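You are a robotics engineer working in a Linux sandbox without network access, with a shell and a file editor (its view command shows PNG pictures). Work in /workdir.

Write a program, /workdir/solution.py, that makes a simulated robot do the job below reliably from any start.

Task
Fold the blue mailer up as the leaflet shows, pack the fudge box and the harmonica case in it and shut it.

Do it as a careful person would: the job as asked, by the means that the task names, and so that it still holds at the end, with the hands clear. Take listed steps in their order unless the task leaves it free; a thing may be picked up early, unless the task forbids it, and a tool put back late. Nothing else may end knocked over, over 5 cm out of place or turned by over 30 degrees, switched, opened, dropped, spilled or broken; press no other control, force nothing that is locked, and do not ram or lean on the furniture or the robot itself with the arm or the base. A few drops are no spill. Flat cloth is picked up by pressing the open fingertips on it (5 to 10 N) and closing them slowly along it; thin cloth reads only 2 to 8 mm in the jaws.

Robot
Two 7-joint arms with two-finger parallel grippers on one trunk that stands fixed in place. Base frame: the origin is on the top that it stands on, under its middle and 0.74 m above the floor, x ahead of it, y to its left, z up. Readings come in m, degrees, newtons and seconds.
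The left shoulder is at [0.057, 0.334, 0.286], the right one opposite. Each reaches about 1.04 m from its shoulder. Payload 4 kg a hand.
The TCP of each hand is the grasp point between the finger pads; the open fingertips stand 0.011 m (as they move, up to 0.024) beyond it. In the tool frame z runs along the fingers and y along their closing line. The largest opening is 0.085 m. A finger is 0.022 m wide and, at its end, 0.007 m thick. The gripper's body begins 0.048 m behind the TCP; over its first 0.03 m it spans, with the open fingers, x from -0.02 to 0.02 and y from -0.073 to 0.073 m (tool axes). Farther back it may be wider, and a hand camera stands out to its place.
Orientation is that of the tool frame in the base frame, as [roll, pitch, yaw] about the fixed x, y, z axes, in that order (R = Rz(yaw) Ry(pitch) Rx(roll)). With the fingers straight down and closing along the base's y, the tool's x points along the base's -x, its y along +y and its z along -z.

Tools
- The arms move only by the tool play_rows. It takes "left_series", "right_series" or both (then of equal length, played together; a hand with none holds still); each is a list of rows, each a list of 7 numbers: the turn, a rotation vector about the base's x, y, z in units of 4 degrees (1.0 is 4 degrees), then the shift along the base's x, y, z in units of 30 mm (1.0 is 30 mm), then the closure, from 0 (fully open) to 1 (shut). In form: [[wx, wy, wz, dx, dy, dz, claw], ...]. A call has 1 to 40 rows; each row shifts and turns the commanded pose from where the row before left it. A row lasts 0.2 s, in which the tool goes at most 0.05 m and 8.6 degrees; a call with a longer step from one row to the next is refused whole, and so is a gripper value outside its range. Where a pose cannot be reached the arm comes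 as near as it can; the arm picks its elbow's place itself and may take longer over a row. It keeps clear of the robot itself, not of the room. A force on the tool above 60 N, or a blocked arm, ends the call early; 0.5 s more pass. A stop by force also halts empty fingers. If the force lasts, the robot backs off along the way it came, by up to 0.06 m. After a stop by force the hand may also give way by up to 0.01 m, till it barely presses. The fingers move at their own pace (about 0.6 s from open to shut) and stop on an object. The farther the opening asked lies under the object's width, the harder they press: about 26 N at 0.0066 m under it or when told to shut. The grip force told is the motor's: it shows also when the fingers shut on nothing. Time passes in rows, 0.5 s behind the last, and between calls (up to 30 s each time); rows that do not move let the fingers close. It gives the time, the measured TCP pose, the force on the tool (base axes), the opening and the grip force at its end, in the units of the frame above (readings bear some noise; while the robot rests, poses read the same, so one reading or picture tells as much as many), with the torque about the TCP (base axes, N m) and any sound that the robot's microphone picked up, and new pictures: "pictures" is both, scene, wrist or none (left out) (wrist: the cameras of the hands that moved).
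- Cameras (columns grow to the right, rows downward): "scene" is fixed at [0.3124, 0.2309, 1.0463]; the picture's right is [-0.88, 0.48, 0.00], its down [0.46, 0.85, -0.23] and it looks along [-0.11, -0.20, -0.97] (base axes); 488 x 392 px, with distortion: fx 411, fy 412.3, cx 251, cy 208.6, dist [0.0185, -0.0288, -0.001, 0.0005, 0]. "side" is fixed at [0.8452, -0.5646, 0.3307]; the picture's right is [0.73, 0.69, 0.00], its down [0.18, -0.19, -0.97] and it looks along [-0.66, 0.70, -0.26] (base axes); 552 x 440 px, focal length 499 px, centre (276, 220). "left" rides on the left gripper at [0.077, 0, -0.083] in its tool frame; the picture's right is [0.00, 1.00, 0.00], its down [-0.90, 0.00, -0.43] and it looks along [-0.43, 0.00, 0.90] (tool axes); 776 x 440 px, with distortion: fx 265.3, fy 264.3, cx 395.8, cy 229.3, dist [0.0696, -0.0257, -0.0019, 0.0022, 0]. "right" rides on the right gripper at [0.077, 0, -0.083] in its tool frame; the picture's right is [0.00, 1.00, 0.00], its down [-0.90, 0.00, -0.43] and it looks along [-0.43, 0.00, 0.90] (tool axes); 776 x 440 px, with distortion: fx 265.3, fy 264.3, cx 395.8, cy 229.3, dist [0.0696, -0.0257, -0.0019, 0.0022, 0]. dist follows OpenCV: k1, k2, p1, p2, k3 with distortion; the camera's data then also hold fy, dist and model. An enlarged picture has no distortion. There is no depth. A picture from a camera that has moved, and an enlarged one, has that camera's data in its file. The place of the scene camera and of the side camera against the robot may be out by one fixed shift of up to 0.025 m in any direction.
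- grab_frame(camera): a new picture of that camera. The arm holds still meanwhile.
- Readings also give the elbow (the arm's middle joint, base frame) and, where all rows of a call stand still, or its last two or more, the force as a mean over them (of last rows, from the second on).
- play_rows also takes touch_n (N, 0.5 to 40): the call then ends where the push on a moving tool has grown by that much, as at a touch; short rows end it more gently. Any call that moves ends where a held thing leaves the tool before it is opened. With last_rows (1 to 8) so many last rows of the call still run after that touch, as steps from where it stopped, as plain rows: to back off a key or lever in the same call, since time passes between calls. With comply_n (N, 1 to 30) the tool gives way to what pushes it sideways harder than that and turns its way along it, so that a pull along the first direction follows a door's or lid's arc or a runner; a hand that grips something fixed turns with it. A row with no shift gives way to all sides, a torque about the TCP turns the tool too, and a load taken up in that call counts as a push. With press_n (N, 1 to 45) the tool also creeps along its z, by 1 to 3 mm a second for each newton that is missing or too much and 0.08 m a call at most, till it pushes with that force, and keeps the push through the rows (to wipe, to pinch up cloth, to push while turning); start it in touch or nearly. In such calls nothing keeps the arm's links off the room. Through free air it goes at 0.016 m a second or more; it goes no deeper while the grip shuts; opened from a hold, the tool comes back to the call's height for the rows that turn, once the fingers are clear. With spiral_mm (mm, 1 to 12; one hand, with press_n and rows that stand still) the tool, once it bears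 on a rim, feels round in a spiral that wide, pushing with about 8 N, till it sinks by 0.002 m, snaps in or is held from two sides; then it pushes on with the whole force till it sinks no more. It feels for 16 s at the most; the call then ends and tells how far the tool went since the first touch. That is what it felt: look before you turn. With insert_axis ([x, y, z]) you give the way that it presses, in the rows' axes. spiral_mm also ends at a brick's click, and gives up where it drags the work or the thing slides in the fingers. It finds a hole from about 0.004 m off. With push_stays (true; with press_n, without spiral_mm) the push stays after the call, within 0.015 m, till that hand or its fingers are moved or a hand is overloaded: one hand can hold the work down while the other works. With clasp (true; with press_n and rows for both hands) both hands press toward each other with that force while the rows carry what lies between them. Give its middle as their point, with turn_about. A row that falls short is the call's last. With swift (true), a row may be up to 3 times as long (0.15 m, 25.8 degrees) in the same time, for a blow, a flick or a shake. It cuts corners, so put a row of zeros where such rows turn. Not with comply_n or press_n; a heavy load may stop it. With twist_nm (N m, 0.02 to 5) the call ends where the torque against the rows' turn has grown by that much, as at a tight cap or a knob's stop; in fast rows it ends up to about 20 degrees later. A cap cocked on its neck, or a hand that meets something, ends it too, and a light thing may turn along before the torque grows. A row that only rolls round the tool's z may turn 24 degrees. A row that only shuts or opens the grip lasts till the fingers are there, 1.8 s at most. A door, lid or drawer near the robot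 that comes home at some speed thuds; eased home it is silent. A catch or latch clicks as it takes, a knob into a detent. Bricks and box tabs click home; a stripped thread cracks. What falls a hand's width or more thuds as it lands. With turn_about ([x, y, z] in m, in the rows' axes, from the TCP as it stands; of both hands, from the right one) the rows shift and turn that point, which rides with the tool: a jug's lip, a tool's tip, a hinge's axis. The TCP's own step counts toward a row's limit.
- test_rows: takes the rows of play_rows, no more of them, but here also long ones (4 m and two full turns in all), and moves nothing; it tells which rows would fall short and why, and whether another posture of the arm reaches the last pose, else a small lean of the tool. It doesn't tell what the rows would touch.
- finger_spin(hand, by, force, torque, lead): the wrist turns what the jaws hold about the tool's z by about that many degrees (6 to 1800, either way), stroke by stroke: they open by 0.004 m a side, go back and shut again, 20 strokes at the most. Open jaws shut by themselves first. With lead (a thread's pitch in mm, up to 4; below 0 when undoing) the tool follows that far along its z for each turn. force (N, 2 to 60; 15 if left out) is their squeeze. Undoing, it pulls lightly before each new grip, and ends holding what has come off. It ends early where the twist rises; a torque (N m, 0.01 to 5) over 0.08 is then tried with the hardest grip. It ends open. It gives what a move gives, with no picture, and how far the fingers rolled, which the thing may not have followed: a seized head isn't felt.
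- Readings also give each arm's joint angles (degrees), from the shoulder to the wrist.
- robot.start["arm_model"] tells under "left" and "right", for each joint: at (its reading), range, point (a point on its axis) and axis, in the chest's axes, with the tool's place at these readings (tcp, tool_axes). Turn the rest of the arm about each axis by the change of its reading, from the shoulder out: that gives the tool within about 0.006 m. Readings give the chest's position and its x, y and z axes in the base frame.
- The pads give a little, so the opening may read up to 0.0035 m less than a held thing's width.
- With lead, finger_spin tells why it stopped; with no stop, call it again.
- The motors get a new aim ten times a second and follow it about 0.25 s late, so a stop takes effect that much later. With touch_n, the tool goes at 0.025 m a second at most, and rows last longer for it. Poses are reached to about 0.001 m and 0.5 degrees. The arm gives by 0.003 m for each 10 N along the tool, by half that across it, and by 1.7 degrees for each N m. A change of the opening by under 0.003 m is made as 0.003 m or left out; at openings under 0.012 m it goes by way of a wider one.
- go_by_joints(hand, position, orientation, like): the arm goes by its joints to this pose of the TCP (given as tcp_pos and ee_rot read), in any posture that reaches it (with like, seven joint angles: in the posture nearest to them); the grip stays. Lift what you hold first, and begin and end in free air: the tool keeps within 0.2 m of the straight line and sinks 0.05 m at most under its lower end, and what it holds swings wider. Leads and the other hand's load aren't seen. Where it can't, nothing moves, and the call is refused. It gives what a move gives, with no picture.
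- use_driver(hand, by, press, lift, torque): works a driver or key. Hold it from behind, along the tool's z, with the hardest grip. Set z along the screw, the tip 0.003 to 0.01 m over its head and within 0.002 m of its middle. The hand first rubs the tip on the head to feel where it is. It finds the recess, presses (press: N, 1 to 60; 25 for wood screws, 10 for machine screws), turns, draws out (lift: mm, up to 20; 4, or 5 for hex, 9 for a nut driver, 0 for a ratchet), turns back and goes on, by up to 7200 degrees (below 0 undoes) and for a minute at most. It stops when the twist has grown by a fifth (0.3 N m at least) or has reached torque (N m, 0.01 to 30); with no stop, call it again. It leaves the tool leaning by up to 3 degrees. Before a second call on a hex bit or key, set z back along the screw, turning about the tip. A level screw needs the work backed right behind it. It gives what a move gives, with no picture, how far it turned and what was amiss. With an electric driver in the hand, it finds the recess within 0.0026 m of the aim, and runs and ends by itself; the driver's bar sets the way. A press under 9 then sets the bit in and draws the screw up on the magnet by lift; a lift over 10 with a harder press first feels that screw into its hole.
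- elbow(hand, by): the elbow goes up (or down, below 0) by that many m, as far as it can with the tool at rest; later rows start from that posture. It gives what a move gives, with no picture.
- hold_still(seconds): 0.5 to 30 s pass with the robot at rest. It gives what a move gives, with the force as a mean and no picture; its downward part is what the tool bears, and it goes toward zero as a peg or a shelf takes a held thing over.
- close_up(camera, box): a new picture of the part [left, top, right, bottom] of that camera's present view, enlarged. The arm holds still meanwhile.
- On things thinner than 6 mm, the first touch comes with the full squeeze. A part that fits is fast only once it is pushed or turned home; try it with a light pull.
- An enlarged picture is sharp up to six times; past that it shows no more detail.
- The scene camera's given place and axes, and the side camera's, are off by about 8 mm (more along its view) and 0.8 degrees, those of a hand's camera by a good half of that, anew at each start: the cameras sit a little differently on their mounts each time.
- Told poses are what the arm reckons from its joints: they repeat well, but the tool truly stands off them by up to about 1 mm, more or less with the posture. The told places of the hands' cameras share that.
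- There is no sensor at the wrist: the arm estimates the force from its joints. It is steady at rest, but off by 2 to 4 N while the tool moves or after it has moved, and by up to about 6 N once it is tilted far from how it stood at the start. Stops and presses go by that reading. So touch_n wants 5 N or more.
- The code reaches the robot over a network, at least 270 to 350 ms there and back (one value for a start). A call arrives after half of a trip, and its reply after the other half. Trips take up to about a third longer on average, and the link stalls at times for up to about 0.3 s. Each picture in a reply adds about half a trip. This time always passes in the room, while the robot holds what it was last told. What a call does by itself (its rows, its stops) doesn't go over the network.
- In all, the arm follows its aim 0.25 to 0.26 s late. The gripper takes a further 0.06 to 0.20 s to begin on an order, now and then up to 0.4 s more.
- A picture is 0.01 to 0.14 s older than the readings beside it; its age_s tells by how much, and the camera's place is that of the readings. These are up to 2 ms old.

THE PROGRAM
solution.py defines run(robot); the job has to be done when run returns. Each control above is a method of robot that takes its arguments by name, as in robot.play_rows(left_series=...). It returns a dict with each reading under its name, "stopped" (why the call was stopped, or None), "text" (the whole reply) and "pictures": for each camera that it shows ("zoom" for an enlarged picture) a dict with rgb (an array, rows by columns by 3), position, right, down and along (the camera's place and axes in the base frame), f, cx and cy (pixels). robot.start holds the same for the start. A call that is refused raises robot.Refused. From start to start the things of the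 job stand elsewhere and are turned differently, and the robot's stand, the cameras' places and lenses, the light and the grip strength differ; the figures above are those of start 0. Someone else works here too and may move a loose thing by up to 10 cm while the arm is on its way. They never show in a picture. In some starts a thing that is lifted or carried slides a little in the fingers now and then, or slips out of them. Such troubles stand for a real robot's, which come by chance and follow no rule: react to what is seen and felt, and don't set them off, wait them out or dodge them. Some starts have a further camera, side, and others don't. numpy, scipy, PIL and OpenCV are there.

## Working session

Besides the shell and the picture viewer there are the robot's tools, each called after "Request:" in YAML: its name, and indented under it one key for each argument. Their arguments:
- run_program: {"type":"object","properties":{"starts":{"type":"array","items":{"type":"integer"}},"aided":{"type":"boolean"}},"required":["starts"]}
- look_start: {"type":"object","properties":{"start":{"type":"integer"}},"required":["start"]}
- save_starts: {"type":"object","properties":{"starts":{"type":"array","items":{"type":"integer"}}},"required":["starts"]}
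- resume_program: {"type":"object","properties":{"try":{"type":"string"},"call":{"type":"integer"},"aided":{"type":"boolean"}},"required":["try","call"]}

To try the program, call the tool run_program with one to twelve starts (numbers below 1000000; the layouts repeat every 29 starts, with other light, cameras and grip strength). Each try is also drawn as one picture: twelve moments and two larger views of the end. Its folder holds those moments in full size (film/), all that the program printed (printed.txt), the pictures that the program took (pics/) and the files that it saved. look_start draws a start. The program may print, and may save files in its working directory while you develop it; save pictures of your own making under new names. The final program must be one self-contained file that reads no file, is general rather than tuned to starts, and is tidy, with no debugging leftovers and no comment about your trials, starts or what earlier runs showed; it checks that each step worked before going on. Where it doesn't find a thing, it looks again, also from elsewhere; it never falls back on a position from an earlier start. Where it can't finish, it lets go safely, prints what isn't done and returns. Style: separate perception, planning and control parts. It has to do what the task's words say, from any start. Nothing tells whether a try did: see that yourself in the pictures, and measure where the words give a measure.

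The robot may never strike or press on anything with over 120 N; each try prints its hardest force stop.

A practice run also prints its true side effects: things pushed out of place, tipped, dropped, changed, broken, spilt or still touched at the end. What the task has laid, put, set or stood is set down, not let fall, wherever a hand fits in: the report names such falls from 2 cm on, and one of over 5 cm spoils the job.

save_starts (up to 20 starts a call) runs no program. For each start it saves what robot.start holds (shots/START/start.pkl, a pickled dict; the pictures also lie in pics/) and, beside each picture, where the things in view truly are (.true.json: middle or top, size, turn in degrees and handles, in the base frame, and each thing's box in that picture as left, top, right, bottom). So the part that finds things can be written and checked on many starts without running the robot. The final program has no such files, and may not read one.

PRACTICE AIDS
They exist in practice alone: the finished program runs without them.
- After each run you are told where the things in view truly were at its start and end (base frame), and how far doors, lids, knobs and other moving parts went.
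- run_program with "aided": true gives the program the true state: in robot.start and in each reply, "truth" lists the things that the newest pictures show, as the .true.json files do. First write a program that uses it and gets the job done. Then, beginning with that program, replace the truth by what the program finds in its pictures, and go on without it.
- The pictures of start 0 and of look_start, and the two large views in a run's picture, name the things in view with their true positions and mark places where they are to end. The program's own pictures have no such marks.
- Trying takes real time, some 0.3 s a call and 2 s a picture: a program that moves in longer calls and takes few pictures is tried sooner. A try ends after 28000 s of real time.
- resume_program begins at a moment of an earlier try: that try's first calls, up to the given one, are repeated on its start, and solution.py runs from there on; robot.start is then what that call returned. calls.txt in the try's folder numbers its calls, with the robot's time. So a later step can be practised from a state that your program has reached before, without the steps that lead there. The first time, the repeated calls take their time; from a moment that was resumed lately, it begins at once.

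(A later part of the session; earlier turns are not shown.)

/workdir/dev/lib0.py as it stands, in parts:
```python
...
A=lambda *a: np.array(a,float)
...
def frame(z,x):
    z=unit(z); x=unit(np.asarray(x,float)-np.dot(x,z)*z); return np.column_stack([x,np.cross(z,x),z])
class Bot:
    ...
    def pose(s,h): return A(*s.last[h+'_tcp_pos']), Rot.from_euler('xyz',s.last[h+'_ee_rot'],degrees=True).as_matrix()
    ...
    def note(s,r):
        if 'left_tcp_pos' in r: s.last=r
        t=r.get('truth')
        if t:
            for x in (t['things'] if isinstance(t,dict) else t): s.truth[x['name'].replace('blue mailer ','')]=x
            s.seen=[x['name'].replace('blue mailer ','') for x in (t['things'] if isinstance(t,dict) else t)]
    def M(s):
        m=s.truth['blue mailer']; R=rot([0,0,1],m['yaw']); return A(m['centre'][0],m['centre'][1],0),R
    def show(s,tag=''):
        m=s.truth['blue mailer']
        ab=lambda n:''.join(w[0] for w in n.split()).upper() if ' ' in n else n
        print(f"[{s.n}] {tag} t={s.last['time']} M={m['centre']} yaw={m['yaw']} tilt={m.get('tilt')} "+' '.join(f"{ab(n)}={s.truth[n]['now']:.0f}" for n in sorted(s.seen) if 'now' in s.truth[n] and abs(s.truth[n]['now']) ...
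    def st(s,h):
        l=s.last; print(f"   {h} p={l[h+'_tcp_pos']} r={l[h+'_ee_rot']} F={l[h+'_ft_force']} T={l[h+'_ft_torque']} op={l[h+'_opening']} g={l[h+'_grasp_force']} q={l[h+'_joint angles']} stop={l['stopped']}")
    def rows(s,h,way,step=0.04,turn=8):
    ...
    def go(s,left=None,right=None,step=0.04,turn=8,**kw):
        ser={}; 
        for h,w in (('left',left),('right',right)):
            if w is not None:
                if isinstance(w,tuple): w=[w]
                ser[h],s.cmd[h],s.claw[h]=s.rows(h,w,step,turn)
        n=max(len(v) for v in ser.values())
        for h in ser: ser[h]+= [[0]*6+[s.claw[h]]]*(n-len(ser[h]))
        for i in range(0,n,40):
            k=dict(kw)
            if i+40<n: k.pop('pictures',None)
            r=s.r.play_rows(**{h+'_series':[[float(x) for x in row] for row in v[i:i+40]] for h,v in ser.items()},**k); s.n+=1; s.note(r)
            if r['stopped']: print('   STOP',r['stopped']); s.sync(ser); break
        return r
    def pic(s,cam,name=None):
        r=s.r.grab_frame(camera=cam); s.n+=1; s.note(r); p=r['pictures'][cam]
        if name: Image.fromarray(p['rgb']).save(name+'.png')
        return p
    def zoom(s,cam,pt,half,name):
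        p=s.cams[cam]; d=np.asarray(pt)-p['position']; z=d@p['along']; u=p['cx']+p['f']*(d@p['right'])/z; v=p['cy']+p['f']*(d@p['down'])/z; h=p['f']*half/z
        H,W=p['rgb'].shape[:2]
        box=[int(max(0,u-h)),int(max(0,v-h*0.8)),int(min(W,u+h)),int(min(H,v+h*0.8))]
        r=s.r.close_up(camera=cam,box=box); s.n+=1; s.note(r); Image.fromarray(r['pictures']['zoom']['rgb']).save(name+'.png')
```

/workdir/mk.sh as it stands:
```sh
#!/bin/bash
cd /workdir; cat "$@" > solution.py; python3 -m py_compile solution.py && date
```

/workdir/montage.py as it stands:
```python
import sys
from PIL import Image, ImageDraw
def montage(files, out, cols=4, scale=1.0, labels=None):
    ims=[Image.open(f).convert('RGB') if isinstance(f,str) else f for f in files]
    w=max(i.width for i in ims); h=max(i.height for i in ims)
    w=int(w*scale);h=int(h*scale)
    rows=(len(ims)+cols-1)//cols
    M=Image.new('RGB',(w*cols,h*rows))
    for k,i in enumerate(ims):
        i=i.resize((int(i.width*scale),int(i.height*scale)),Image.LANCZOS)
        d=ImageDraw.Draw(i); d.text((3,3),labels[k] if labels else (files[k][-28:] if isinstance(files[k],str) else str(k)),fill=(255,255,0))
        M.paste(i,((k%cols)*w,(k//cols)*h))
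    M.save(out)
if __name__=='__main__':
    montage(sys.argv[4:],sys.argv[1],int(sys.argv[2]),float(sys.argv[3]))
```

View /workdir/v/a.png

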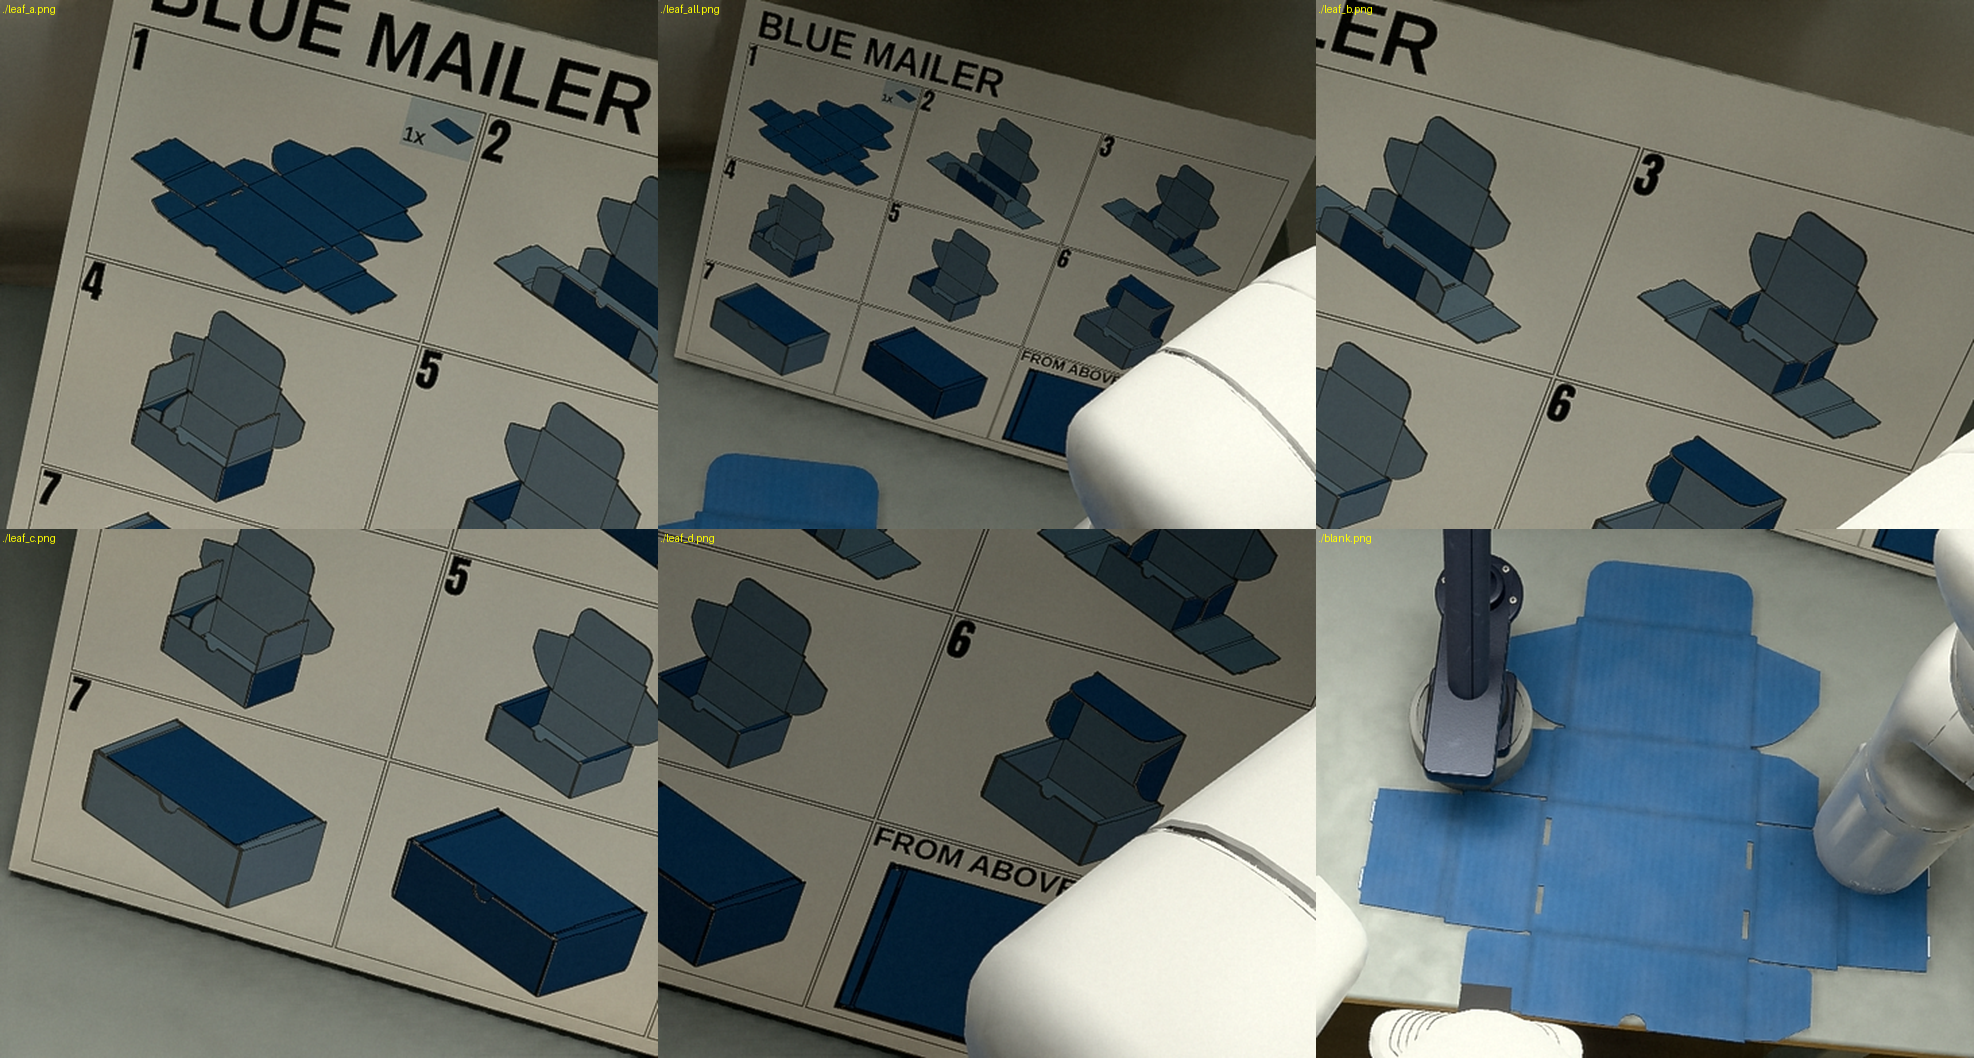

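```bash
cd /workdir/runs/004_start12; python3 ../../montage.py ../../v/a.png 2 1.0 pics/001_left.png pics/011_left.png z1.png pics/011_scene.png
```

```text
(no output)
```

View /workdir/v/a.png

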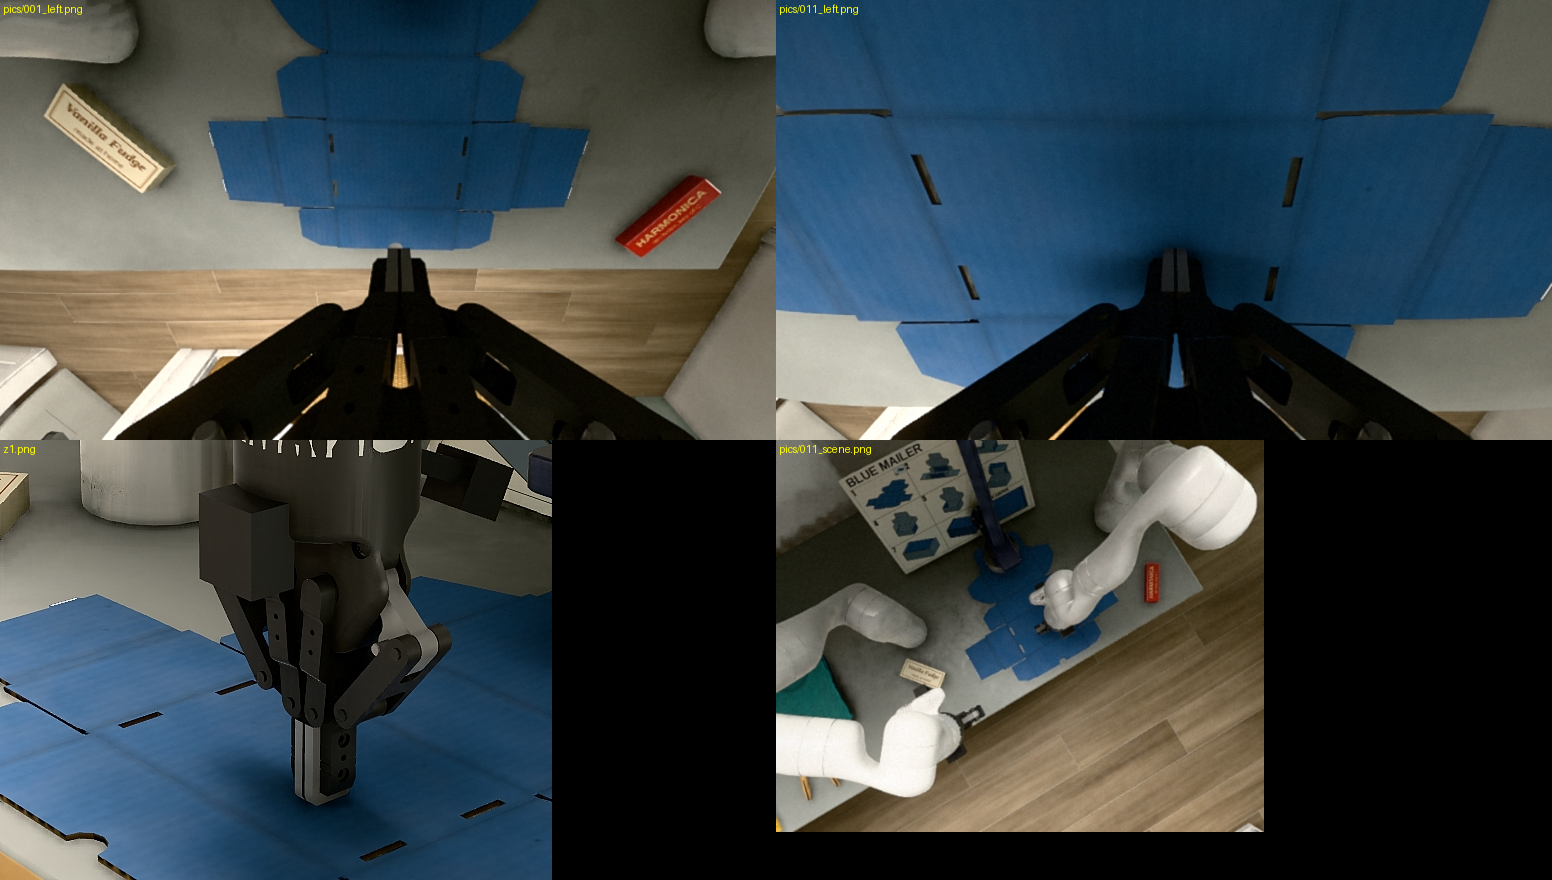

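```bash
cd /workdir; cat >> dev/lib0.py <<'E'
TIP=0.024
def tcp(tip,R,off=(0,0,0)): return np.asarray(tip)-R@(A(0,0,TIP)+np.asarray(off))
E
cat > dev/e2.py <<'E'
def run(robot):
    b=Bot(robot); b.cams=robot.start['pictures']; b.show('start')
    o,R=b.M(); W=lambda x,y,z:o+R@A(x,y,z)
    D=frame([0,0,-1],R@A(0,1,0))
    b.go(left=[(W(0.02,0,0.15),D,1),(W(0.02,0,0.04),D,1)],right=(W(-0.3,-0.05,0.2),D,1))
    b.go(left=(W(0.02,0,0.01),D,1),step=0.002,touch_n=5); b.st('left')
    p=b.cmd['left'][0]
    for dz,dx in ((0.002,0.02),(0.004,0.0),(0.007,0.02),(0.007,0.0)):
        b.go(left=[(A(*b.cmd['left'][0][:2],p[2]-dz),)]+[(None,)]*3); b.st('left')
        b.go(left=[(p+A(0,dx,-dz),)]+[(None,)]*1,step=0.004); b.st('left'); b.show('drag')
    o,R=b.M()
    # edge lift of the left side
    T=frame(R@A(np.sin(np.radians(12)),0,-np.cos(np.radians(12))),R@A(0,1,0))
    b.go(right=[(tcp(W(-0.245,0,0.08),T),T),(tcp(W(-0.245,0,0.012),T),T)])
    b.go(right=(tcp(W(-0.245,0,-0.01),T),T),step=0.002,touch_n=5); b.st('right')
    q=b.pose('right')[0]+A(0,0,0.0003)
    b.go(right=[(q,)]+[(None,)]*3); b.st('right')
    b.go(right=(q+R@A(0.03,0,0),),step=0.002,touch_n=6); b.st('right'); b.show('edge')
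    b.go(right=[(None,)]*3); b.st('right')
    q=b.cmd['right'][0]+R@A(0.0005,0,0)
    L=0.136
    for a in (3,6,10,20,30,45):
        t=np.radians(a)
        b.go(right=[(q+R@A(L*(1-np.cos(t)),0,L*np.sin(t)),)]+[(None,)]*2,step=0.005); b.st('right'); b.show(f'lift{a}')
        if a in(10,45): b.zoom('side',W(-0.16,0,0.05),0.14,f'z{a}')
E
./mk.sh dev/lib0.py dev/e2.py
```

```text
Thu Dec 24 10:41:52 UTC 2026
```

Request:
run_program:
  starts: [10]
  aided: true

```text
start 10: the program ran to its end; ended at 50 s after 23 calls; force stops 0; side effects: gift box is still touched; picture: runs/005_start10/film.png
truly, at the start (base frame, m): blue mailer middle [0.257, 0.104, 0.002], turned 83.0 degrees; fudge box middle [0.096, -0.209, 0.011], turned 55.0 degrees; blue mailer inside top [0.253, 0.104, 0.003], turned 83.0 degrees; harmonica case middle [0.18, 0.355, 0.011], turned 180.0 degrees; blue mailer left front ear middle [0.328, -0.015, 0.002], turned to -0.0 degrees (shut 90.0, open 0.0); blue mailer front wall middle [0.342, 0.093, 0.002], turned to 0.0 degrees (shut 90.0, open 0.0); blue mailer left outer wall middle [0.242, -0.017, 0.002], turned to -0.0 degrees (shut 90.0, open 0.0); blue mailer left wall top middle [0.237, -0.052, 0.002], turned to 0.0 degrees (shut 90.0, open 0.0); blue mailer left inner wall middle [0.233, -0.087, 0.002], turned to 0.0 degrees (shut 90.0, open 0.0); blue mailer left back ear middle [0.159, 0.006, 0.002], turned to 0.0 degrees (shut 90.0, open 0.0); blue mailer right front ear middle [0.355, 0.201, 0.002], turned to -0.0 degrees (shut 90.0, open 0.0); blue mailer back wall middle [0.171, 0.114, 0.002], turned to -0.0 degrees (shut 90.0, open 0.0); blue mailer right inner wall middle [0.281, 0.294, 0.002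], turned to 0.0 degrees (shut 90.0, open 0.0); blue mailer right outer wall middle [0.272, 0.224, 0.002], turned to -0.0 degrees (shut 90.0, open 0.0); blue mailer right wall top middle [0.276, 0.259, 0.002], turned to 0.0 degrees (shut 90.0, open 0.0); blue mailer left lid wing middle [0.074, 0.025, 0.002], turned to 0.0 degrees (shut 90.0, open 0.0)
truly, at the end (base frame, m): blue mailer middle [0.258, 0.103, 0.002], turned 83.0 degrees; fudge box middle [0.096, -0.209, 0.011], turned 55.0 degrees; blue mailer inside top [0.254, 0.104, 0.003], turned 83.0 degrees; harmonica case middle [0.18, 0.355, 0.011], turned 180.0 degrees; blue mailer back wall middle [0.172, 0.114, 0.002], turned to 0.0 degrees (shut 90.0, open 0.0); blue mailer front wall middle [0.344, 0.092, 0.002], turned to 0.1 degrees (shut 90.0, open 0.0); blue mailer right outer wall middle [0.274, 0.223, 0.002], turned to 0.2 degrees (shut 90.0, open 0.0); blue mailer right back ear middle [0.188, 0.222, 0.002], turned to 0.0 degrees (shut 90.0, open 0.0); blue mailer right front ear middle [0.357, 0.2, 0.002], turned to 0.0 degrees (shut 90.0, open 0.0); blue mailer right wall top middle [0.278, 0.259, 0.002], turned to -0.0 degrees (shut 90.0, open 0.0); blue mailer left outer wall middle [0.243, -0.017, 0.002], turned to 0.0 degrees (shut 90.0, open 0.0); blue mailer left back ear middle [0.16, 0.006, 0.002], turned to 0.1 degrees (shut 90.0, open 0.0); blue mailer left front ear middle [0.329, -0.016, 0.002], turned to 0.0 degrees (shut 90.0, open 0.0); blue mailer right inner wall middle [0.283, 0.294, 0.002], turned to -0.0 degrees (shut 90.0, open 0.0); blue mailer lid middle [0.088, 0.125, 0.002], turned to -0.0 degrees (shut 90.0, open 0.0); blue mailer left wall top middle [0.238, -0.052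, 0.002], turned to 0.0 degrees (shut 90.0, open 0.0)
truly, parts that move: blue mailer left front ear turns from 90 (shut) to 0 (open) degrees: -0 at the start, -0 to -0 on the way, 0 at the end; blue mailer front wall turns from 90 (shut) to 0 (open) degrees: 0 at the start, 0 to 0.1 on the way, 0.1 at the end; blue mailer left outer wall turns from 90 (shut) to 0 (open) degrees: -0 at the start, -0 to -0 on the way, 0 at the end; blue mailer left wall top turns from 90 (shut) to 0 (open) degrees: 0 at the start, 0 to 0 on the way, 0 at the end; blue mailer left inner wall turns from 90 (shut) to 0 (open) degrees: 0 at the start, 0 to 0 on the way, 0 at the end; blue mailer left back ear turns from 90 (shut) to 0 (open) degrees: 0 at the start, 0 to 0.1 on the way, 0.1 at the end; blue mailer right front ear turns from 90 (shut) to 0 (open) degrees: -0 at the start, -0 to -0 on the way, 0 at the end; blue mailer back wall turns from 90 (shut) to 0 (open) degrees: -0 at the start, -0 to -0 on the way, 0 at the end
 172.9] F=[-1.1, -7.7, 19.1] T=[0.01, -0.11, 0.11] op=0.0 g=24.7 q=[88.7, 50.7, 69.7, 140.1, -75.3, 49.3, -134.2] stop=None
   left p=[0.2604, 0.1276, 0.027] r=[179.3, -0.1, 173.3] F=[-3.3, 10.2, 22.4] T=[0.08, -0.15, 0.05] op=0.0 g=25.2 q=[91.7, 51.9, 70.3, 137.7, -72.8, 50.3, -140.5] stop=None
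[10] drag t=22.9 M=[0.258, 0.104, 0.002] yaw=83.0 tilt=0 
   right p=[0.2301, -0.1454, 0.0919] r=[168.9, -0.1, 173.1] F=[2.3, -0.1, 1.0] T=[-0.3, 0.26, 0.01] op=0.0 g=26.4 q=[-17.1, 47.6, -86.1, 145.2, 73.8, 45.6, 49.0] stop=None
   right p=[0.2331, -0.1461, 0.1708] r=[168.9, -0.1, 173.1] F=[2.4, 0.7, -1.4] T=[-0.36, 0.42, -0.01] op=0.0 g=25.8 q=[-29.2, 45.9, -107.4, 136.7, 52.2, 58.9, 64.6] stop=None
   right p=[0.2358, -0.1163, 0.1711] r=[168.9, 0.0, 173.1] F=[1.1, -0.5, 1.5] T=[-0.33, 0.05, 0.0] op=0.0 g=25.8 q=[-22.3, 44.3, -102.6, 133.6, 53.0, 57.4, 62.8] stop=None
[14] edge t=34.3 M=[0.258, 0.104, 0.002] yaw=83.0 tilt=0 
   right p=[0.2357, -0.1165, 0.1709] r=[168.9, -0.1, 173.1] F=[1.2, -0.6, 1.3] T=[-0.32, 0.09, 0.0] op=0.0 g=26.4 q=[-22.3, 44.3, -102.6, 133.7, 53.0, 57.4, 62.8] stop=None
   right p=[0.2358, -0.1161, 0.1782] r=[168.9, 0.0, 173.1] F=[2.0, 0.7, -0.5] T=[-0.35, 0.31, 0.03] op=0.0 g=26.7 q=[-23.0, 44.1, -104.0, 132.8, 51.7, 58.6, 63.6] stop=None
[16] lift3 t=37.5 M=[0.258, 0.104, 0.002] yaw=83.0 tilt=0 
   right p=[0.2358, -0.1156, 0.1852] r=[168.9, 0.0, 173.1] F=[2.2, 0.4, -0.3] T=[-0.23, 0.37, 0.12] op=0.0 g=26.8 q=[-23.6, 43.9, -105.3, 131.9, 50.5, 59.7, 64.4] stop=None
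[17] lift6 t=39.1 M=[0.258, 0.104, 0.002] yaw=83.0 tilt=0 
   right p=[0.2366, -0.1136, 0.1944] r=[168.9, 0.0, 173.1] F=[0.7, 0.3, -1.0] T=[-0.31, 0.16, -0.04] op=0.0 g=27.0 q=[-24.1, 43.7, -106.8, 130.6, 49.1, 61.3, 65.4] stop=None
[18] lift10 t=40.8 M=[0.258, 0.103, 0.002] yaw=83.0 tilt=0 
   right p=[0.2369, -0.1083, 0.2175] r=[168.9, 0.0, 173.1] F=[3.1, 0.1, -1.7] T=[-0.24, 0.31, 0.11] op=0.0 g=26.1 q=[-24.9, 43.0, -109.9, 127.2, 45.9, 64.8, 67.2] stop=None
[20] lift20 t=43.7 M=[0.258, 0.103, 0.002] yaw=83.0 tilt=0 
   right p=[0.2372, -0.098, 0.2392] r=[168.9, 0.0, 173.1] F=[1.7, 1.3, 1.0] T=[-0.41, 0.19, 0.05] op=0.0 g=26.7 q=[-24.1, 41.9, -111.6, 123.3, 43.5, 67.9, 68.5] stop=None
[21] lift30 t=45.9 M=[0.258, 0.103, 0.002] yaw=83.0 tilt=0 
   right p=[0.2403, -0.0763, 0.2669] r=[168.9, 0.0, 173.1] F=[3.4, -1.3, -0.5] T=[0.09, 0.35, 0.09] op=0.0 g=26.1 q=[-21.0, 40.2, -111.3, 117.2, 41.1, 71.5, 70.1] stop=None
[22] lift45 t=48.8 M=[0.258, 0.103, 0.002] yaw=83.0 tilt=0
```

```bash
cd /workdir/runs/005_start10; head -24 printed.txt | cut -c1-260
```

```text
[0] start t=0.0 M=[0.257, 0.104, 0.002] yaw=83.0 tilt=0 
   STOP stopped in row 9 (left hand): the force on the tool changed by as much as was asked; the commanded pose now lies on the row's line, as far along as the tool got
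   left p=[0.2601, 0.1235, 0.0273] r=[-179.8, 0.2, 173.1] F=[-0.4, 0.2, 0.4] T=[0.07, 0.03, 0.13] op=0.0 g=24.7 q=[91.9, 51.7, 70.3, 137.9, -73.9, 50.4, -139.6] stop=stopped in row 9 (left hand): the force on the tool changed by as much as was asked; the comma
   left p=[0.2601, 0.1235, 0.0272] r=[-179.7, 0.1, 173.1] F=[-1.1, 0.4, 5.6] T=[0.09, 0.07, 0.12] op=0.0 g=24.6 q=[91.8, 51.7, 70.2, 138.0, -73.9, 50.4, -139.5] stop=None
   left p=[0.2597, 0.1429, 0.0272] r=[-179.8, -0.1, 173.0] F=[0.3, -3.2, 5.6] T=[0.25, 0.07, 0.06] op=0.0 g=24.9 q=[89.0, 51.0, 70.4, 140.2, -74.7, 49.6, -134.4] stop=None
[4] drag t=11.7 M=[0.257, 0.112, 0.002] yaw=83.0 tilt=0 
   left p=[0.2597, 0.1429, 0.027] r=[-179.8, -0.1, 173.0] F=[-1.6, -2.5, 12.5] T=[0.26, 0.09, 0.06] op=0.0 g=24.2 q=[88.9, 51.0, 70.3, 140.2, -74.6, 49.6, -134.5] stop=None
   left p=[0.2599, 0.1258, 0.0273] r=[179.6, -0.1, 173.2] F=[-2.1, 6.2, 13.6] T=[-0.09, -0.07, 0.06] op=0.0 g=25.2 q=[91.8, 51.7, 70.0, 137.7, -72.9, 50.1, -140.6] stop=None
[6] drag t=15.4 M=[0.258, 0.103, 0.002] yaw=83.0 tilt=0 
   left p=[0.26, 0.1259, 0.0271] r=[179.7, -0.1, 173.2] F=[-3.5, 6.1, 22.9] T=[-0.08, -0.04, 0.03] op=0.0 g=24.8 q=[91.5, 51.6, 69.9, 137.8, -73.1, 50.1, -140.3] stop=None
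   left p=[0.2608, 0.1397, 0.0269] r=[-179.3, 0.0, 172.9] F=[-1.2, -7.6, 19.0] T=[0.03, -0.09, 0.11] op=0.0 g=24.9 q=[88.7, 50.7, 69.7, 140.1, -75.2, 49.3, -134.3] stop=None
[8] drag t=19.2 M=[0.258, 0.11, 0.002] yaw=83.0 tilt=0 
   left p=[0.2608, 0.1398, 0.0268] r=[-179.3, 0.1, 172.9] F=[-1.1, -7.7, 19.1] T=[0.01, -0.11, 0.11] op=0.0 g=24.7 q=[88.7, 50.7, 69.7, 140.1, -75.3, 49.3, -134.2] stop=None
   left p=[0.2604, 0.1276, 0.027] r=[179.3, -0.1, 173.3] F=[-3.3, 10.2, 22.4] T=[0.08, -0.15, 0.05] op=0.0 g=25.2 q=[91.7, 51.9, 70.3, 137.7, -72.8, 50.3, -140.5] stop=None
[10] drag t=22.9 M=[0.258, 0.104, 0.002] yaw=83.0 tilt=0 
   right p=[0.2301, -0.1454, 0.0919] r=[168.9, -0.1, 173.1] F=[2.3, -0.1, 1.0] T=[-0.3, 0.26, 0.01] op=0.0 g=26.4 q=[-17.1, 47.6, -86.1, 145.2, 73.8, 45.6, 49.0] stop=None
   right p=[0.2331, -0.1461, 0.1708] r=[168.9, -0.1, 173.1] F=[2.4, 0.7, -1.4] T=[-0.36, 0.42, -0.01] op=0.0 g=25.8 q=[-29.2, 45.9, -107.4, 136.7, 52.2, 58.9, 64.6] stop=None
   right p=[0.2358, -0.1163, 0.1711] r=[168.9, 0.0, 173.1] F=[1.1, -0.5, 1.5] T=[-0.33, 0.05, 0.0] op=0.0 g=25.8 q=[-22.3, 44.3, -102.6, 133.6, 53.0, 57.4, 62.8] stop=None
[14] edge t=34.3 M=[0.258, 0.104, 0.002] yaw=83.0 tilt=0 
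   right p=[0.2357, -0.1165, 0.1709] r=[168.9, -0.1, 173.1] F=[1.2, -0.6, 1.3] T=[-0.32, 0.09, 0.0] op=0.0 g=26.4 q=[-22.3, 44.3, -102.6, 133.7, 53.0, 57.4, 62.8] stop=None
   right p=[0.2358, -0.1161, 0.1782] r=[168.9, 0.0, 173.1] F=[2.0, 0.7, -0.5] T=[-0.35, 0.31, 0.03] op=0.0 g=26.7 q=[-23.0, 44.1, -104.0, 132.8, 51.7, 58.6, 63.6] stop=None
[16] lift3 t=37.5 M=[0.258, 0.104, 0.002] yaw=83.0 tilt=0 
   right p=[0.2358, -0.1156, 0.1852] r=[168.9, 0.0, 173.1] F=[2.2, 0.4, -0.3] T=[-0.23, 0.37, 0.12] op=0.0 g=26.8 q=[-23.6, 43.9, -105.3, 131.9, 50.5, 59.7, 64.4] stop=None
[17] lift6 t=39.1 M=[0.258, 0.104, 0.002] yaw=83.0 tilt=0 
```

```bash
cd /workdir; python3 - <<'E'
import re
s=open('dev/lib0.py').read()
s=s.replace('''stop={l['stopped']}")''','''{'STOP' if l['stopped'] else ''}")''').replace("print('   STOP',r['stopped'])","print('   STOP',r['stopped'][:70])")
s=s.replace("    def pic(s,",'''    def joints(s,h,p,R,like=None):
        kw={} if like is None else dict(like=list(like))
        r=s.r.go_by_joints(hand=h,position=[float(x) for x in p],orientation=[float(x) for x in Rot.from_matrix(R).as_euler('xyz',degrees=True)],**kw); s.n+=1; s.note(r); s.cmd[h]=(np.asarray(p,float),R)
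    def pic(s,''')
open('dev/lib0.py','w').write(s)
E
cat > dev/e3.py <<'E'
def run(robot):
    b=Bot(robot); b.cams=robot.start['pictures']; b.show('start')
    o,R=b.M(); W=lambda x,y,z:o+R@A(x,y,z)
    s,c=lambda a:np.sin(np.radians(a)),lambda a:np.cos(np.radians(a))
    D=frame(R@A(0,-s(8),-c(8)),R@A(0,1,0))
    b.go(left=[(tcp(W(0.07,0.02,0.15),D),D,1),(tcp(W(0.07,0.02,0.015),D),D,1)],right=(None,None,1))
    b.go(left=(tcp(W(0.07,0.02,-0.01),D),),step=0.002,touch_n=5); b.st('left')
    b.go(left=[(b.cmd['left'][0]-A(0,0,0.006),)]+[(None,)]*3); b.st('left')
    T=frame(R@A(0,s(12),-c(12)),R@A(-1,0,0))
    b.joints('right',tcp(W(-0.05,-0.135,0.1),T),T); b.st('right')
    b.go(right=[(tcp(W(-0.05,-0.135,0.012),T),T)])
    b.go(right=(tcp(W(-0.05,-0.135,-0.01),T),T),step=0.002,touch_n=5); b.st('right')
    q=b.pose('right')[0]+A(0,0,0.0003)
    b.go(right=[(q,)]+[(None,)]*3); b.st('right')
    b.go(right=(q+R@A(0,0.03,0),),step=0.002,touch_n=5); b.st('right'); b.show('edge')
    b.go(right=[(None,)]*3); b.st('right')
    b.zoom('side',W(-0.03,-0.09,0.03),0.1,f'z0')
    q=b.cmd['right'][0]+R@A(0,0.001,0)
    L=0.064
    for a in (3,6,10,20,30,45):
        b.go(right=[(q+R@A(0,L*(1-c(a)),L*s(a)),)]+[(None,)]*2,step=0.005); b.st('right'); b.show(f'lift{a}')
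        if a in(10,45): b.zoom('side',W(-0.03,-0.09,0.03),0.1,f'z{a}')
E
./mk.sh dev/lib0.py dev/e3.py
```

```text
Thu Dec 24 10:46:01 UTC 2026
```

Request:
run_program:
  starts: [12]
  aided: true

```text
start 12: the program ran to its end; ended at 40 s after 18 calls; force stops 0; side effects: gift box is still touched; picture: runs/006_start12/film.png
truly, at the start (base frame, m): blue mailer middle [0.217, -0.021, 0.002], turned 88.0 degrees; fudge box middle [0.185, -0.355, 0.011], turned 39.0 degrees; blue mailer inside top [0.213, -0.021, 0.003], turned 88.0 degrees; harmonica case middle [0.286, 0.326, 0.011], turned 147.0 degrees; blue mailer left front ear middle [0.299, -0.132, 0.002], turned to -0.0 degrees (shut 90.0, open 0.0); blue mailer right front ear middle [0.305, 0.085, 0.002], turned to -0.0 degrees (shut 90.0, open 0.0); blue mailer left inner wall middle [0.212, -0.213, 0.002], turned to 0.0 degrees (shut 90.0, open 0.0); blue mailer left wall top middle [0.213, -0.178, 0.002], turned to 0.0 degrees (shut 90.0, open 0.0); blue mailer right inner wall middle [0.223, 0.171, 0.002], turned to 0.0 degrees (shut 90.0, open 0.0); blue mailer right wall top middle [0.222, 0.136, 0.002], turned to 0.0 degrees (shut 90.0, open 0.0); blue mailer right outer wall middle [0.221, 0.1, 0.002], turned to -0.0 degrees (shut 90.0, open 0.0); blue mailer front wall middle [0.303, -0.024, 0.002], turned to 0.0 degrees (shut 90.0, open 0.0); blue mailer left outer wall middle [0.214, -0.142, 0.002], turned to -0.0 degrees (shut 90.0, open 0.0); blue mailer right back ear middle [0.135, 0.09, 0.002], turned to 0.0 degrees (shut 90.0, open 0.0); blue mailer left back ear middle [0.129, -0.127, 0.002], turned to 0.0 degrees (shut 90.0, open 0.0)
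truly, at the end (base frame, m): blue mailer middle [0.217, -0.021, 0.002], turned 88.0 degrees; fudge box middle [0.185, -0.355, 0.011], turned 39.0 degrees; blue mailer inside top [0.213, -0.021, 0.003], turned 88.0 degrees; harmonica case middle [0.286, 0.326, 0.011], turned 147.0 degrees; blue mailer right outer wall middle [0.22, 0.1, 0.002], turned to 0.0 degrees (shut 90.0, open 0.0); blue mailer right back ear middle [0.135, 0.09, 0.002], turned to 0.0 degrees (shut 90.0, open 0.0); blue mailer front wall middle [0.303, -0.024, 0.002], turned to -0.0 degrees (shut 90.0, open 0.0); blue mailer left front ear middle [0.299, -0.132, 0.002], turned to 0.0 degrees (shut 90.0, open 0.0); blue mailer right wall top middle [0.221, 0.136, 0.002], turned to -0.0 degrees (shut 90.0, open 0.0); blue mailer back wall middle [0.13, -0.019, 0.002], turned to 0.0 degrees (shut 90.0, open 0.0); blue mailer right front ear middle [0.305, 0.085, 0.002], turned to 0.0 degrees (shut 90.0, open 0.0); blue mailer right inner wall middle [0.223, 0.171, 0.002], turned to -0.0 degrees (shut 90.0, open 0.0); blue mailer left outer wall middle [0.213, -0.142, 0.002], turned to 0.0 degrees (shut 90.0, open 0.0); blue mailer right lid wing middle [0.048, 0.085, 0.002], turned to 0.0 degrees (shut 90.0, open 0.0); blue mailer left wall top middle [0.212, -0.178, 0.002], turned to -0.0 degrees (shut 90.0, open 0.0); blue mailer lid middle [0.045, -0.016, 0.002], turned to -0.0 degrees (shut 90.0, open 0.0)
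truly, parts that move: blue mailer left front ear turns from 90 (shut) to 0 (open) degrees: -0 at the start, -0 to -0 on the way, 0 at the end; blue mailer right front ear turns from 90 (shut) to 0 (open) degrees: -0 at the start, -0 to -0 on the way, 0 at the end; blue mailer left inner wall turns from 90 (shut) to 0 (open) degrees: 0 at the start, 0 to 0 on the way, 0 at the end; blue mailer left wall top turns from 90 (shut) to 0 (open) degrees: 0 at the start, 0 to 0 on the way, -0 at the end; blue mailer right inner wall turns from 90 (shut) to 0 (open) degrees: 0 at the start, 0 to 0 on the way, -0 at the end; blue mailer right wall top turns from 90 (shut) to 0 (open) degrees: 0 at the start, 0 to 0 on the way, -0 at the end; blue mailer right outer wall turns from 90 (shut) to 0 (open) degrees: -0 at the start, -0 to -0 on the way, 0 at the end; blue mailer front wall turns from 90 (shut) to 0 (open) degrees: 0 at the start, 0 to 0 on the way, -0 at the end
.1, 178.0] F=[0.4, 2.0, 17.8] T=[0.1, 0.12, -0.14] op=0.0 g=25.0 q=[58.0, 34.1, -17.8, 134.7, 62.2, 19.9, 49.1] 
   right p=[0.3555, -0.0758, 0.1236] r=[167.9, 0.1, -91.8] F=[-0.6, 1.8, -1.8] T=[-0.31, -0.01, -0.02] op=0.0 g=26.9 q=[60.5, 34.6, 38.2, 104.8, -29.9, 62.0, -99.6] 
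   STOP stopped in row 8 (right hand): the force on the tool changed by as muc
   right p=[0.3548, -0.0761, 0.0239] r=[167.9, 0.0, -91.8] F=[-0.2, 2.4, -0.5] T=[-0.26, 0.13, 0.07] op=0.0 g=26.7 q=[55.7, 45.1, 31.4, 108.8, -38.6, 49.0, -91.7] STOP
   right p=[0.3548, -0.0761, 0.0239] r=[167.9, 0.1, -91.8] F=[-0.3, 2.2, -0.5] T=[-0.27, 0.14, 0.06] op=0.0 g=26.2 q=[55.7, 45.1, 31.4, 108.8, -38.7, 49.0, -91.7] 
   STOP stopped in row 10 (right hand): the force on the tool changed by as mu
   right p=[0.3409, -0.0751, 0.0254] r=[167.8, 0.0, -91.8] F=[0.9, 1.6, 1.0] T=[-0.14, 0.27, -0.01] op=0.0 g=26.8 q=[57.0, 44.1, 31.2, 110.9, -39.0, 47.8, -92.2] STOP
[8] edge t=27.6 M=[0.217, -0.021, 0.002] yaw=88.0 tilt=0 
   right p=[0.3409, -0.0751, 0.0252] r=[167.8, 0.1, -91.8] F=[0.8, 1.4, 2.4] T=[-0.13, 0.28, -0.01] op=0.0 g=26.4 q=[56.9, 44.1, 31.1, 110.9, -39.0, 47.8, -92.1] 
   right p=[0.3396, -0.0755, 0.0273] r=[167.9, 0.1, -91.8] F=[1.0, 1.0, -1.8] T=[-0.25, 0.07, -0.06] op=0.0 g=26.2 q=[57.2, 43.8, 31.3, 111.2, -38.9, 47.8, -92.3] 
[11] lift3 t=30.9 M=[0.217, -0.021, 0.002] yaw=88.0 tilt=0 
   right p=[0.3389, -0.0749, 0.0312] r=[167.9, 0.1, -91.8] F=[1.0, 1.2, -1.3] T=[-0.26, 0.39, -0.06] op=0.0 g=26.5 q=[57.5, 43.3, 31.5, 111.2, -38.5, 48.2, -92.7] 
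[12] lift6 t=32.2 M=[0.217, -0.021, 0.002] yaw=88.0 tilt=0 
   right p=[0.339, -0.075, 0.035] r=[167.9, 0.1, -91.8] F=[1.7, 0.7, -1.0] T=[-0.03, 0.16, -0.18] op=0.0 g=25.6 q=[57.6, 42.8, 31.8, 111.1, -38.1, 48.7, -93.0] 
[13] lift10 t=33.6 M=[0.217, -0.021, 0.002] yaw=88.0 tilt=0 
   right p=[0.3357, -0.0747, 0.0461] r=[167.9, 0.1, -91.8] F=[1.5, 1.4, -1.5] T=[-0.04, 0.26, -0.11] op=0.0 g=26.4 q=[58.5, 41.3, 32.6, 111.3, -37.1, 49.8, -94.1] 
[15] lift20 t=35.9 M=[0.217, -0.021, 0.002] yaw=88.0 tilt=0 
   right p=[0.3307, -0.0747, 0.056] r=[167.9, 0.1, -91.8] F=[0.2, 2.3, -0.5] T=[-0.26, 0.02, -0.02] op=0.0 g=26.4 q=[59.5, 39.8, 33.2, 111.7, -36.1, 50.6, -95.2] 
[16] lift30 t=37.7 M=[0.217, -0.021, 0.002] yaw=88.0 tilt=0 
   right p=[0.3207, -0.0743, 0.0694] r=[167.9, 0.1, -91.8] F=[1.7, 2.2, -2.4] T=[-0.25, 0.18, 0.02] op=0.0 g=26.6 q=[61.2, 37.6, 34.1, 112.7, -35.0, 51.4, -96.9] 
[17] lift45 t=39.7 M=[0.217, -0.021, 0.002] yaw=88.0 tilt=0
```

```bash
cd /workdir; d=$(ls -d runs/* | tail -1); cut -c1-220 $d/printed.txt; python3 montage.py v/a.png 3 1 $d/z*.png
```

```text
[0] start t=0.0 M=[0.217, -0.021, 0.002] yaw=88.0 tilt=0 
   STOP stopped in row 7 (left hand): the force on the tool changed by as much
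   left p=[0.1959, 0.0501, 0.028] r=[179.9, 8.1, 178.0] F=[0.6, -0.3, 0.8] T=[0.04, 0.01, -0.04] op=0.0 g=24.9 q=[57.8, 34.1, -18.2, 134.5, 61.5, 20.4, 49.6] STOP
   left p=[0.1959, 0.0501, 0.0275] r=[-179.9, 8.1, 178.0] F=[0.4, 2.0, 17.8] T=[0.1, 0.12, -0.14] op=0.0 g=25.0 q=[58.0, 34.1, -17.8, 134.7, 62.2, 19.9, 49.1] 
   right p=[0.3555, -0.0758, 0.1236] r=[167.9, 0.1, -91.8] F=[-0.6, 1.8, -1.8] T=[-0.31, -0.01, -0.02] op=0.0 g=26.9 q=[60.5, 34.6, 38.2, 104.8, -29.9, 62.0, -99.6] 
   STOP stopped in row 8 (right hand): the force on the tool changed by as muc
   right p=[0.3548, -0.0761, 0.0239] r=[167.9, 0.0, -91.8] F=[-0.2, 2.4, -0.5] T=[-0.26, 0.13, 0.07] op=0.0 g=26.7 q=[55.7, 45.1, 31.4, 108.8, -38.6, 49.0, -91.7] STOP
   right p=[0.3548, -0.0761, 0.0239] r=[167.9, 0.1, -91.8] F=[-0.3, 2.2, -0.5] T=[-0.27, 0.14, 0.06] op=0.0 g=26.2 q=[55.7, 45.1, 31.4, 108.8, -38.7, 49.0, -91.7] 
   STOP stopped in row 10 (right hand): the force on the tool changed by as mu
   right p=[0.3409, -0.0751, 0.0254] r=[167.8, 0.0, -91.8] F=[0.9, 1.6, 1.0] T=[-0.14, 0.27, -0.01] op=0.0 g=26.8 q=[57.0, 44.1, 31.2, 110.9, -39.0, 47.8, -92.2] STOP
[8] edge t=27.6 M=[0.217, -0.021, 0.002] yaw=88.0 tilt=0 
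   right p=[0.3409, -0.0751, 0.0252] r=[167.8, 0.1, -91.8] F=[0.8, 1.4, 2.4] T=[-0.13, 0.28, -0.01] op=0.0 g=26.4 q=[56.9, 44.1, 31.1, 110.9, -39.0, 47.8, -92.1] 
   right p=[0.3396, -0.0755, 0.0273] r=[167.9, 0.1, -91.8] F=[1.0, 1.0, -1.8] T=[-0.25, 0.07, -0.06] op=0.0 g=26.2 q=[57.2, 43.8, 31.3, 111.2, -38.9, 47.8, -92.3] 
[11] lift3 t=30.9 M=[0.217, -0.021, 0.002] yaw=88.0 tilt=0 
   right p=[0.3389, -0.0749, 0.0312] r=[167.9, 0.1, -91.8] F=[1.0, 1.2, -1.3] T=[-0.26, 0.39, -0.06] op=0.0 g=26.5 q=[57.5, 43.3, 31.5, 111.2, -38.5, 48.2, -92.7] 
[12] lift6 t=32.2 M=[0.217, -0.021, 0.002] yaw=88.0 tilt=0 
   right p=[0.339, -0.075, 0.035] r=[167.9, 0.1, -91.8] F=[1.7, 0.7, -1.0] T=[-0.03, 0.16, -0.18] op=0.0 g=25.6 q=[57.6, 42.8, 31.8, 111.1, -38.1, 48.7, -93.0] 
[13] lift10 t=33.6 M=[0.217, -0.021, 0.002] yaw=88.0 tilt=0 
   right p=[0.3357, -0.0747, 0.0461] r=[167.9, 0.1, -91.8] F=[1.5, 1.4, -1.5] T=[-0.04, 0.26, -0.11] op=0.0 g=26.4 q=[58.5, 41.3, 32.6, 111.3, -37.1, 49.8, -94.1] 
[15] lift20 t=35.9 M=[0.217, -0.021, 0.002] yaw=88.0 tilt=0 
   right p=[0.3307, -0.0747, 0.056] r=[167.9, 0.1, -91.8] F=[0.2, 2.3, -0.5] T=[-0.26, 0.02, -0.02] op=0.0 g=26.4 q=[59.5, 39.8, 33.2, 111.7, -36.1, 50.6, -95.2] 
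[16] lift30 t=37.7 M=[0.217, -0.021, 0.002] yaw=88.0 tilt=0 
   right p=[0.3207, -0.0743, 0.0694] r=[167.9, 0.1, -91.8] F=[1.7, 2.2, -2.4] T=[-0.25, 0.18, 0.02] op=0.0 g=26.6 q=[61.2, 37.6, 34.1, 112.7, -35.0, 51.4, -96.9] 
[17] lift45 t=39.7 M=[0.217, -0.021, 0.002] yaw=88.0 tilt=0 
```

View /workdir/v/a.png

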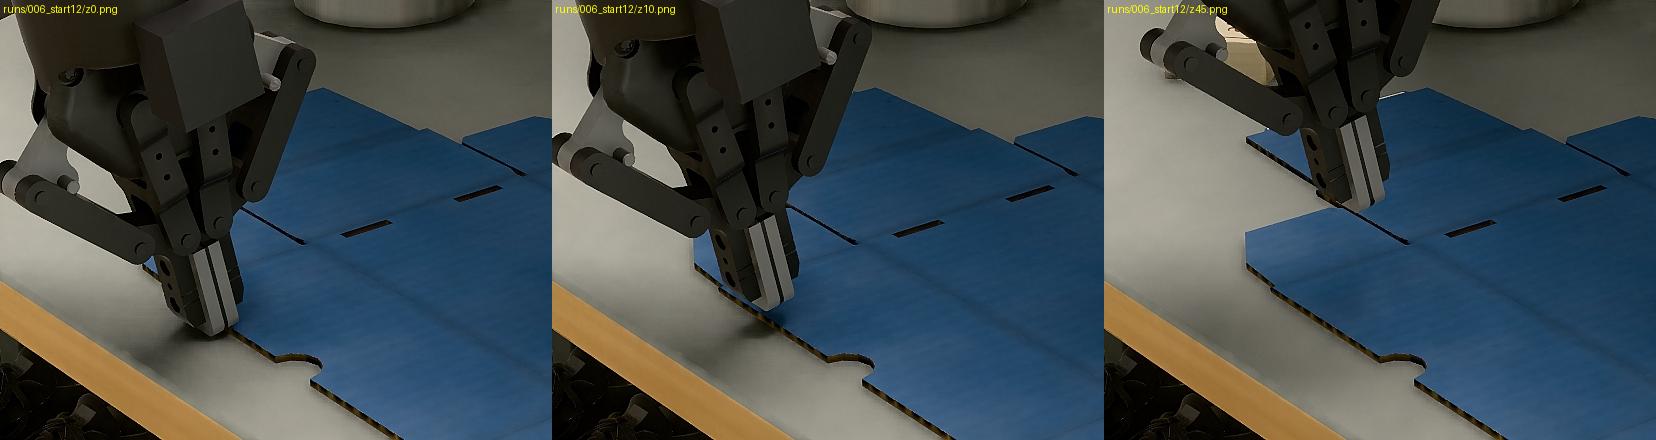

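```bash
cd /workdir; cat >> dev/lib0.py <<'E'
import builtins
def print(*a,**k):
    with open('log.txt','a') as f: builtins.print(*a,file=f,**k)
sd=lambda a:np.sin(np.radians(a)); cd=lambda a:np.cos(np.radians(a))
E
cat > last.sh <<'E'
#!/bin/bash
cd /workdir; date; d=$(ls -d runs/* | tail -1); echo $d; cut -c1-${1:-200} $d/log.txt
E
chmod +x last.sh
cat > dev/e4.py <<'E'
def run(robot):
    b=Bot(robot); b.cams=robot.start['pictures']; b.show('start')
    o,R=b.M(); W=lambda x,y,z:o+R@A(x,y,z)
    s,c=sd,cd
    D=frame(R@A(0,-s(8),-c(8)),R@A(0,1,0))
    b.go(left=[(tcp(W(0.07,0.02,0.15),D),D,1),(tcp(W(0.07,0.02,0.015),D),D,1)],right=(None,None,1))
    b.go(left=(tcp(W(0.07,0.02,-0.01),D),),step=0.002,touch_n=5)
    b.go(left=[(b.cmd['left'][0]-A(0,0,0.006),)]+[(None,)]*3); b.st('left')
    T=frame(R@A(0,s(2),-c(2)),R@A(-1,0,0))
    b.joints('right',tcp(W(-0.05,-0.135,0.1),T),T)
    b.go(right=[(tcp(W(-0.05,-0.135,0.012),T),T)])
    b.go(right=(tcp(W(-0.05,-0.135,-0.01),T),T),step=0.002,touch_n=5); b.st('right')
    q=b.pose('right')[0]-A(0,0,0.0006)
    b.go(right=[(q,)]+[(None,)]*3); b.st('right')
    b.go(right=[(q+R@A(0,0.012,0),)]+[(None,)]*3,step=0.002); b.st('right'); b.show('edge')
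    b.zoom('side',W(-0.03,-0.09,0.03),0.1,f'z0')
    q=b.cmd['right'][0]
    L=0.064
    for a in (3,6,10,20,30,45):
        b.go(right=[(q+R@A(0,L*(1-c(a)),L*s(a)),)]+[(None,)]*2,step=0.005); b.st('right'); b.show(f'lift{a}')
        if a in(10,45): b.zoom('side',W(-0.03,-0.09,0.03),0.1,f'z{a}')
E
./mk.sh dev/lib0.py dev/e4.py
```

```text
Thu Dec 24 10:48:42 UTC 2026
```

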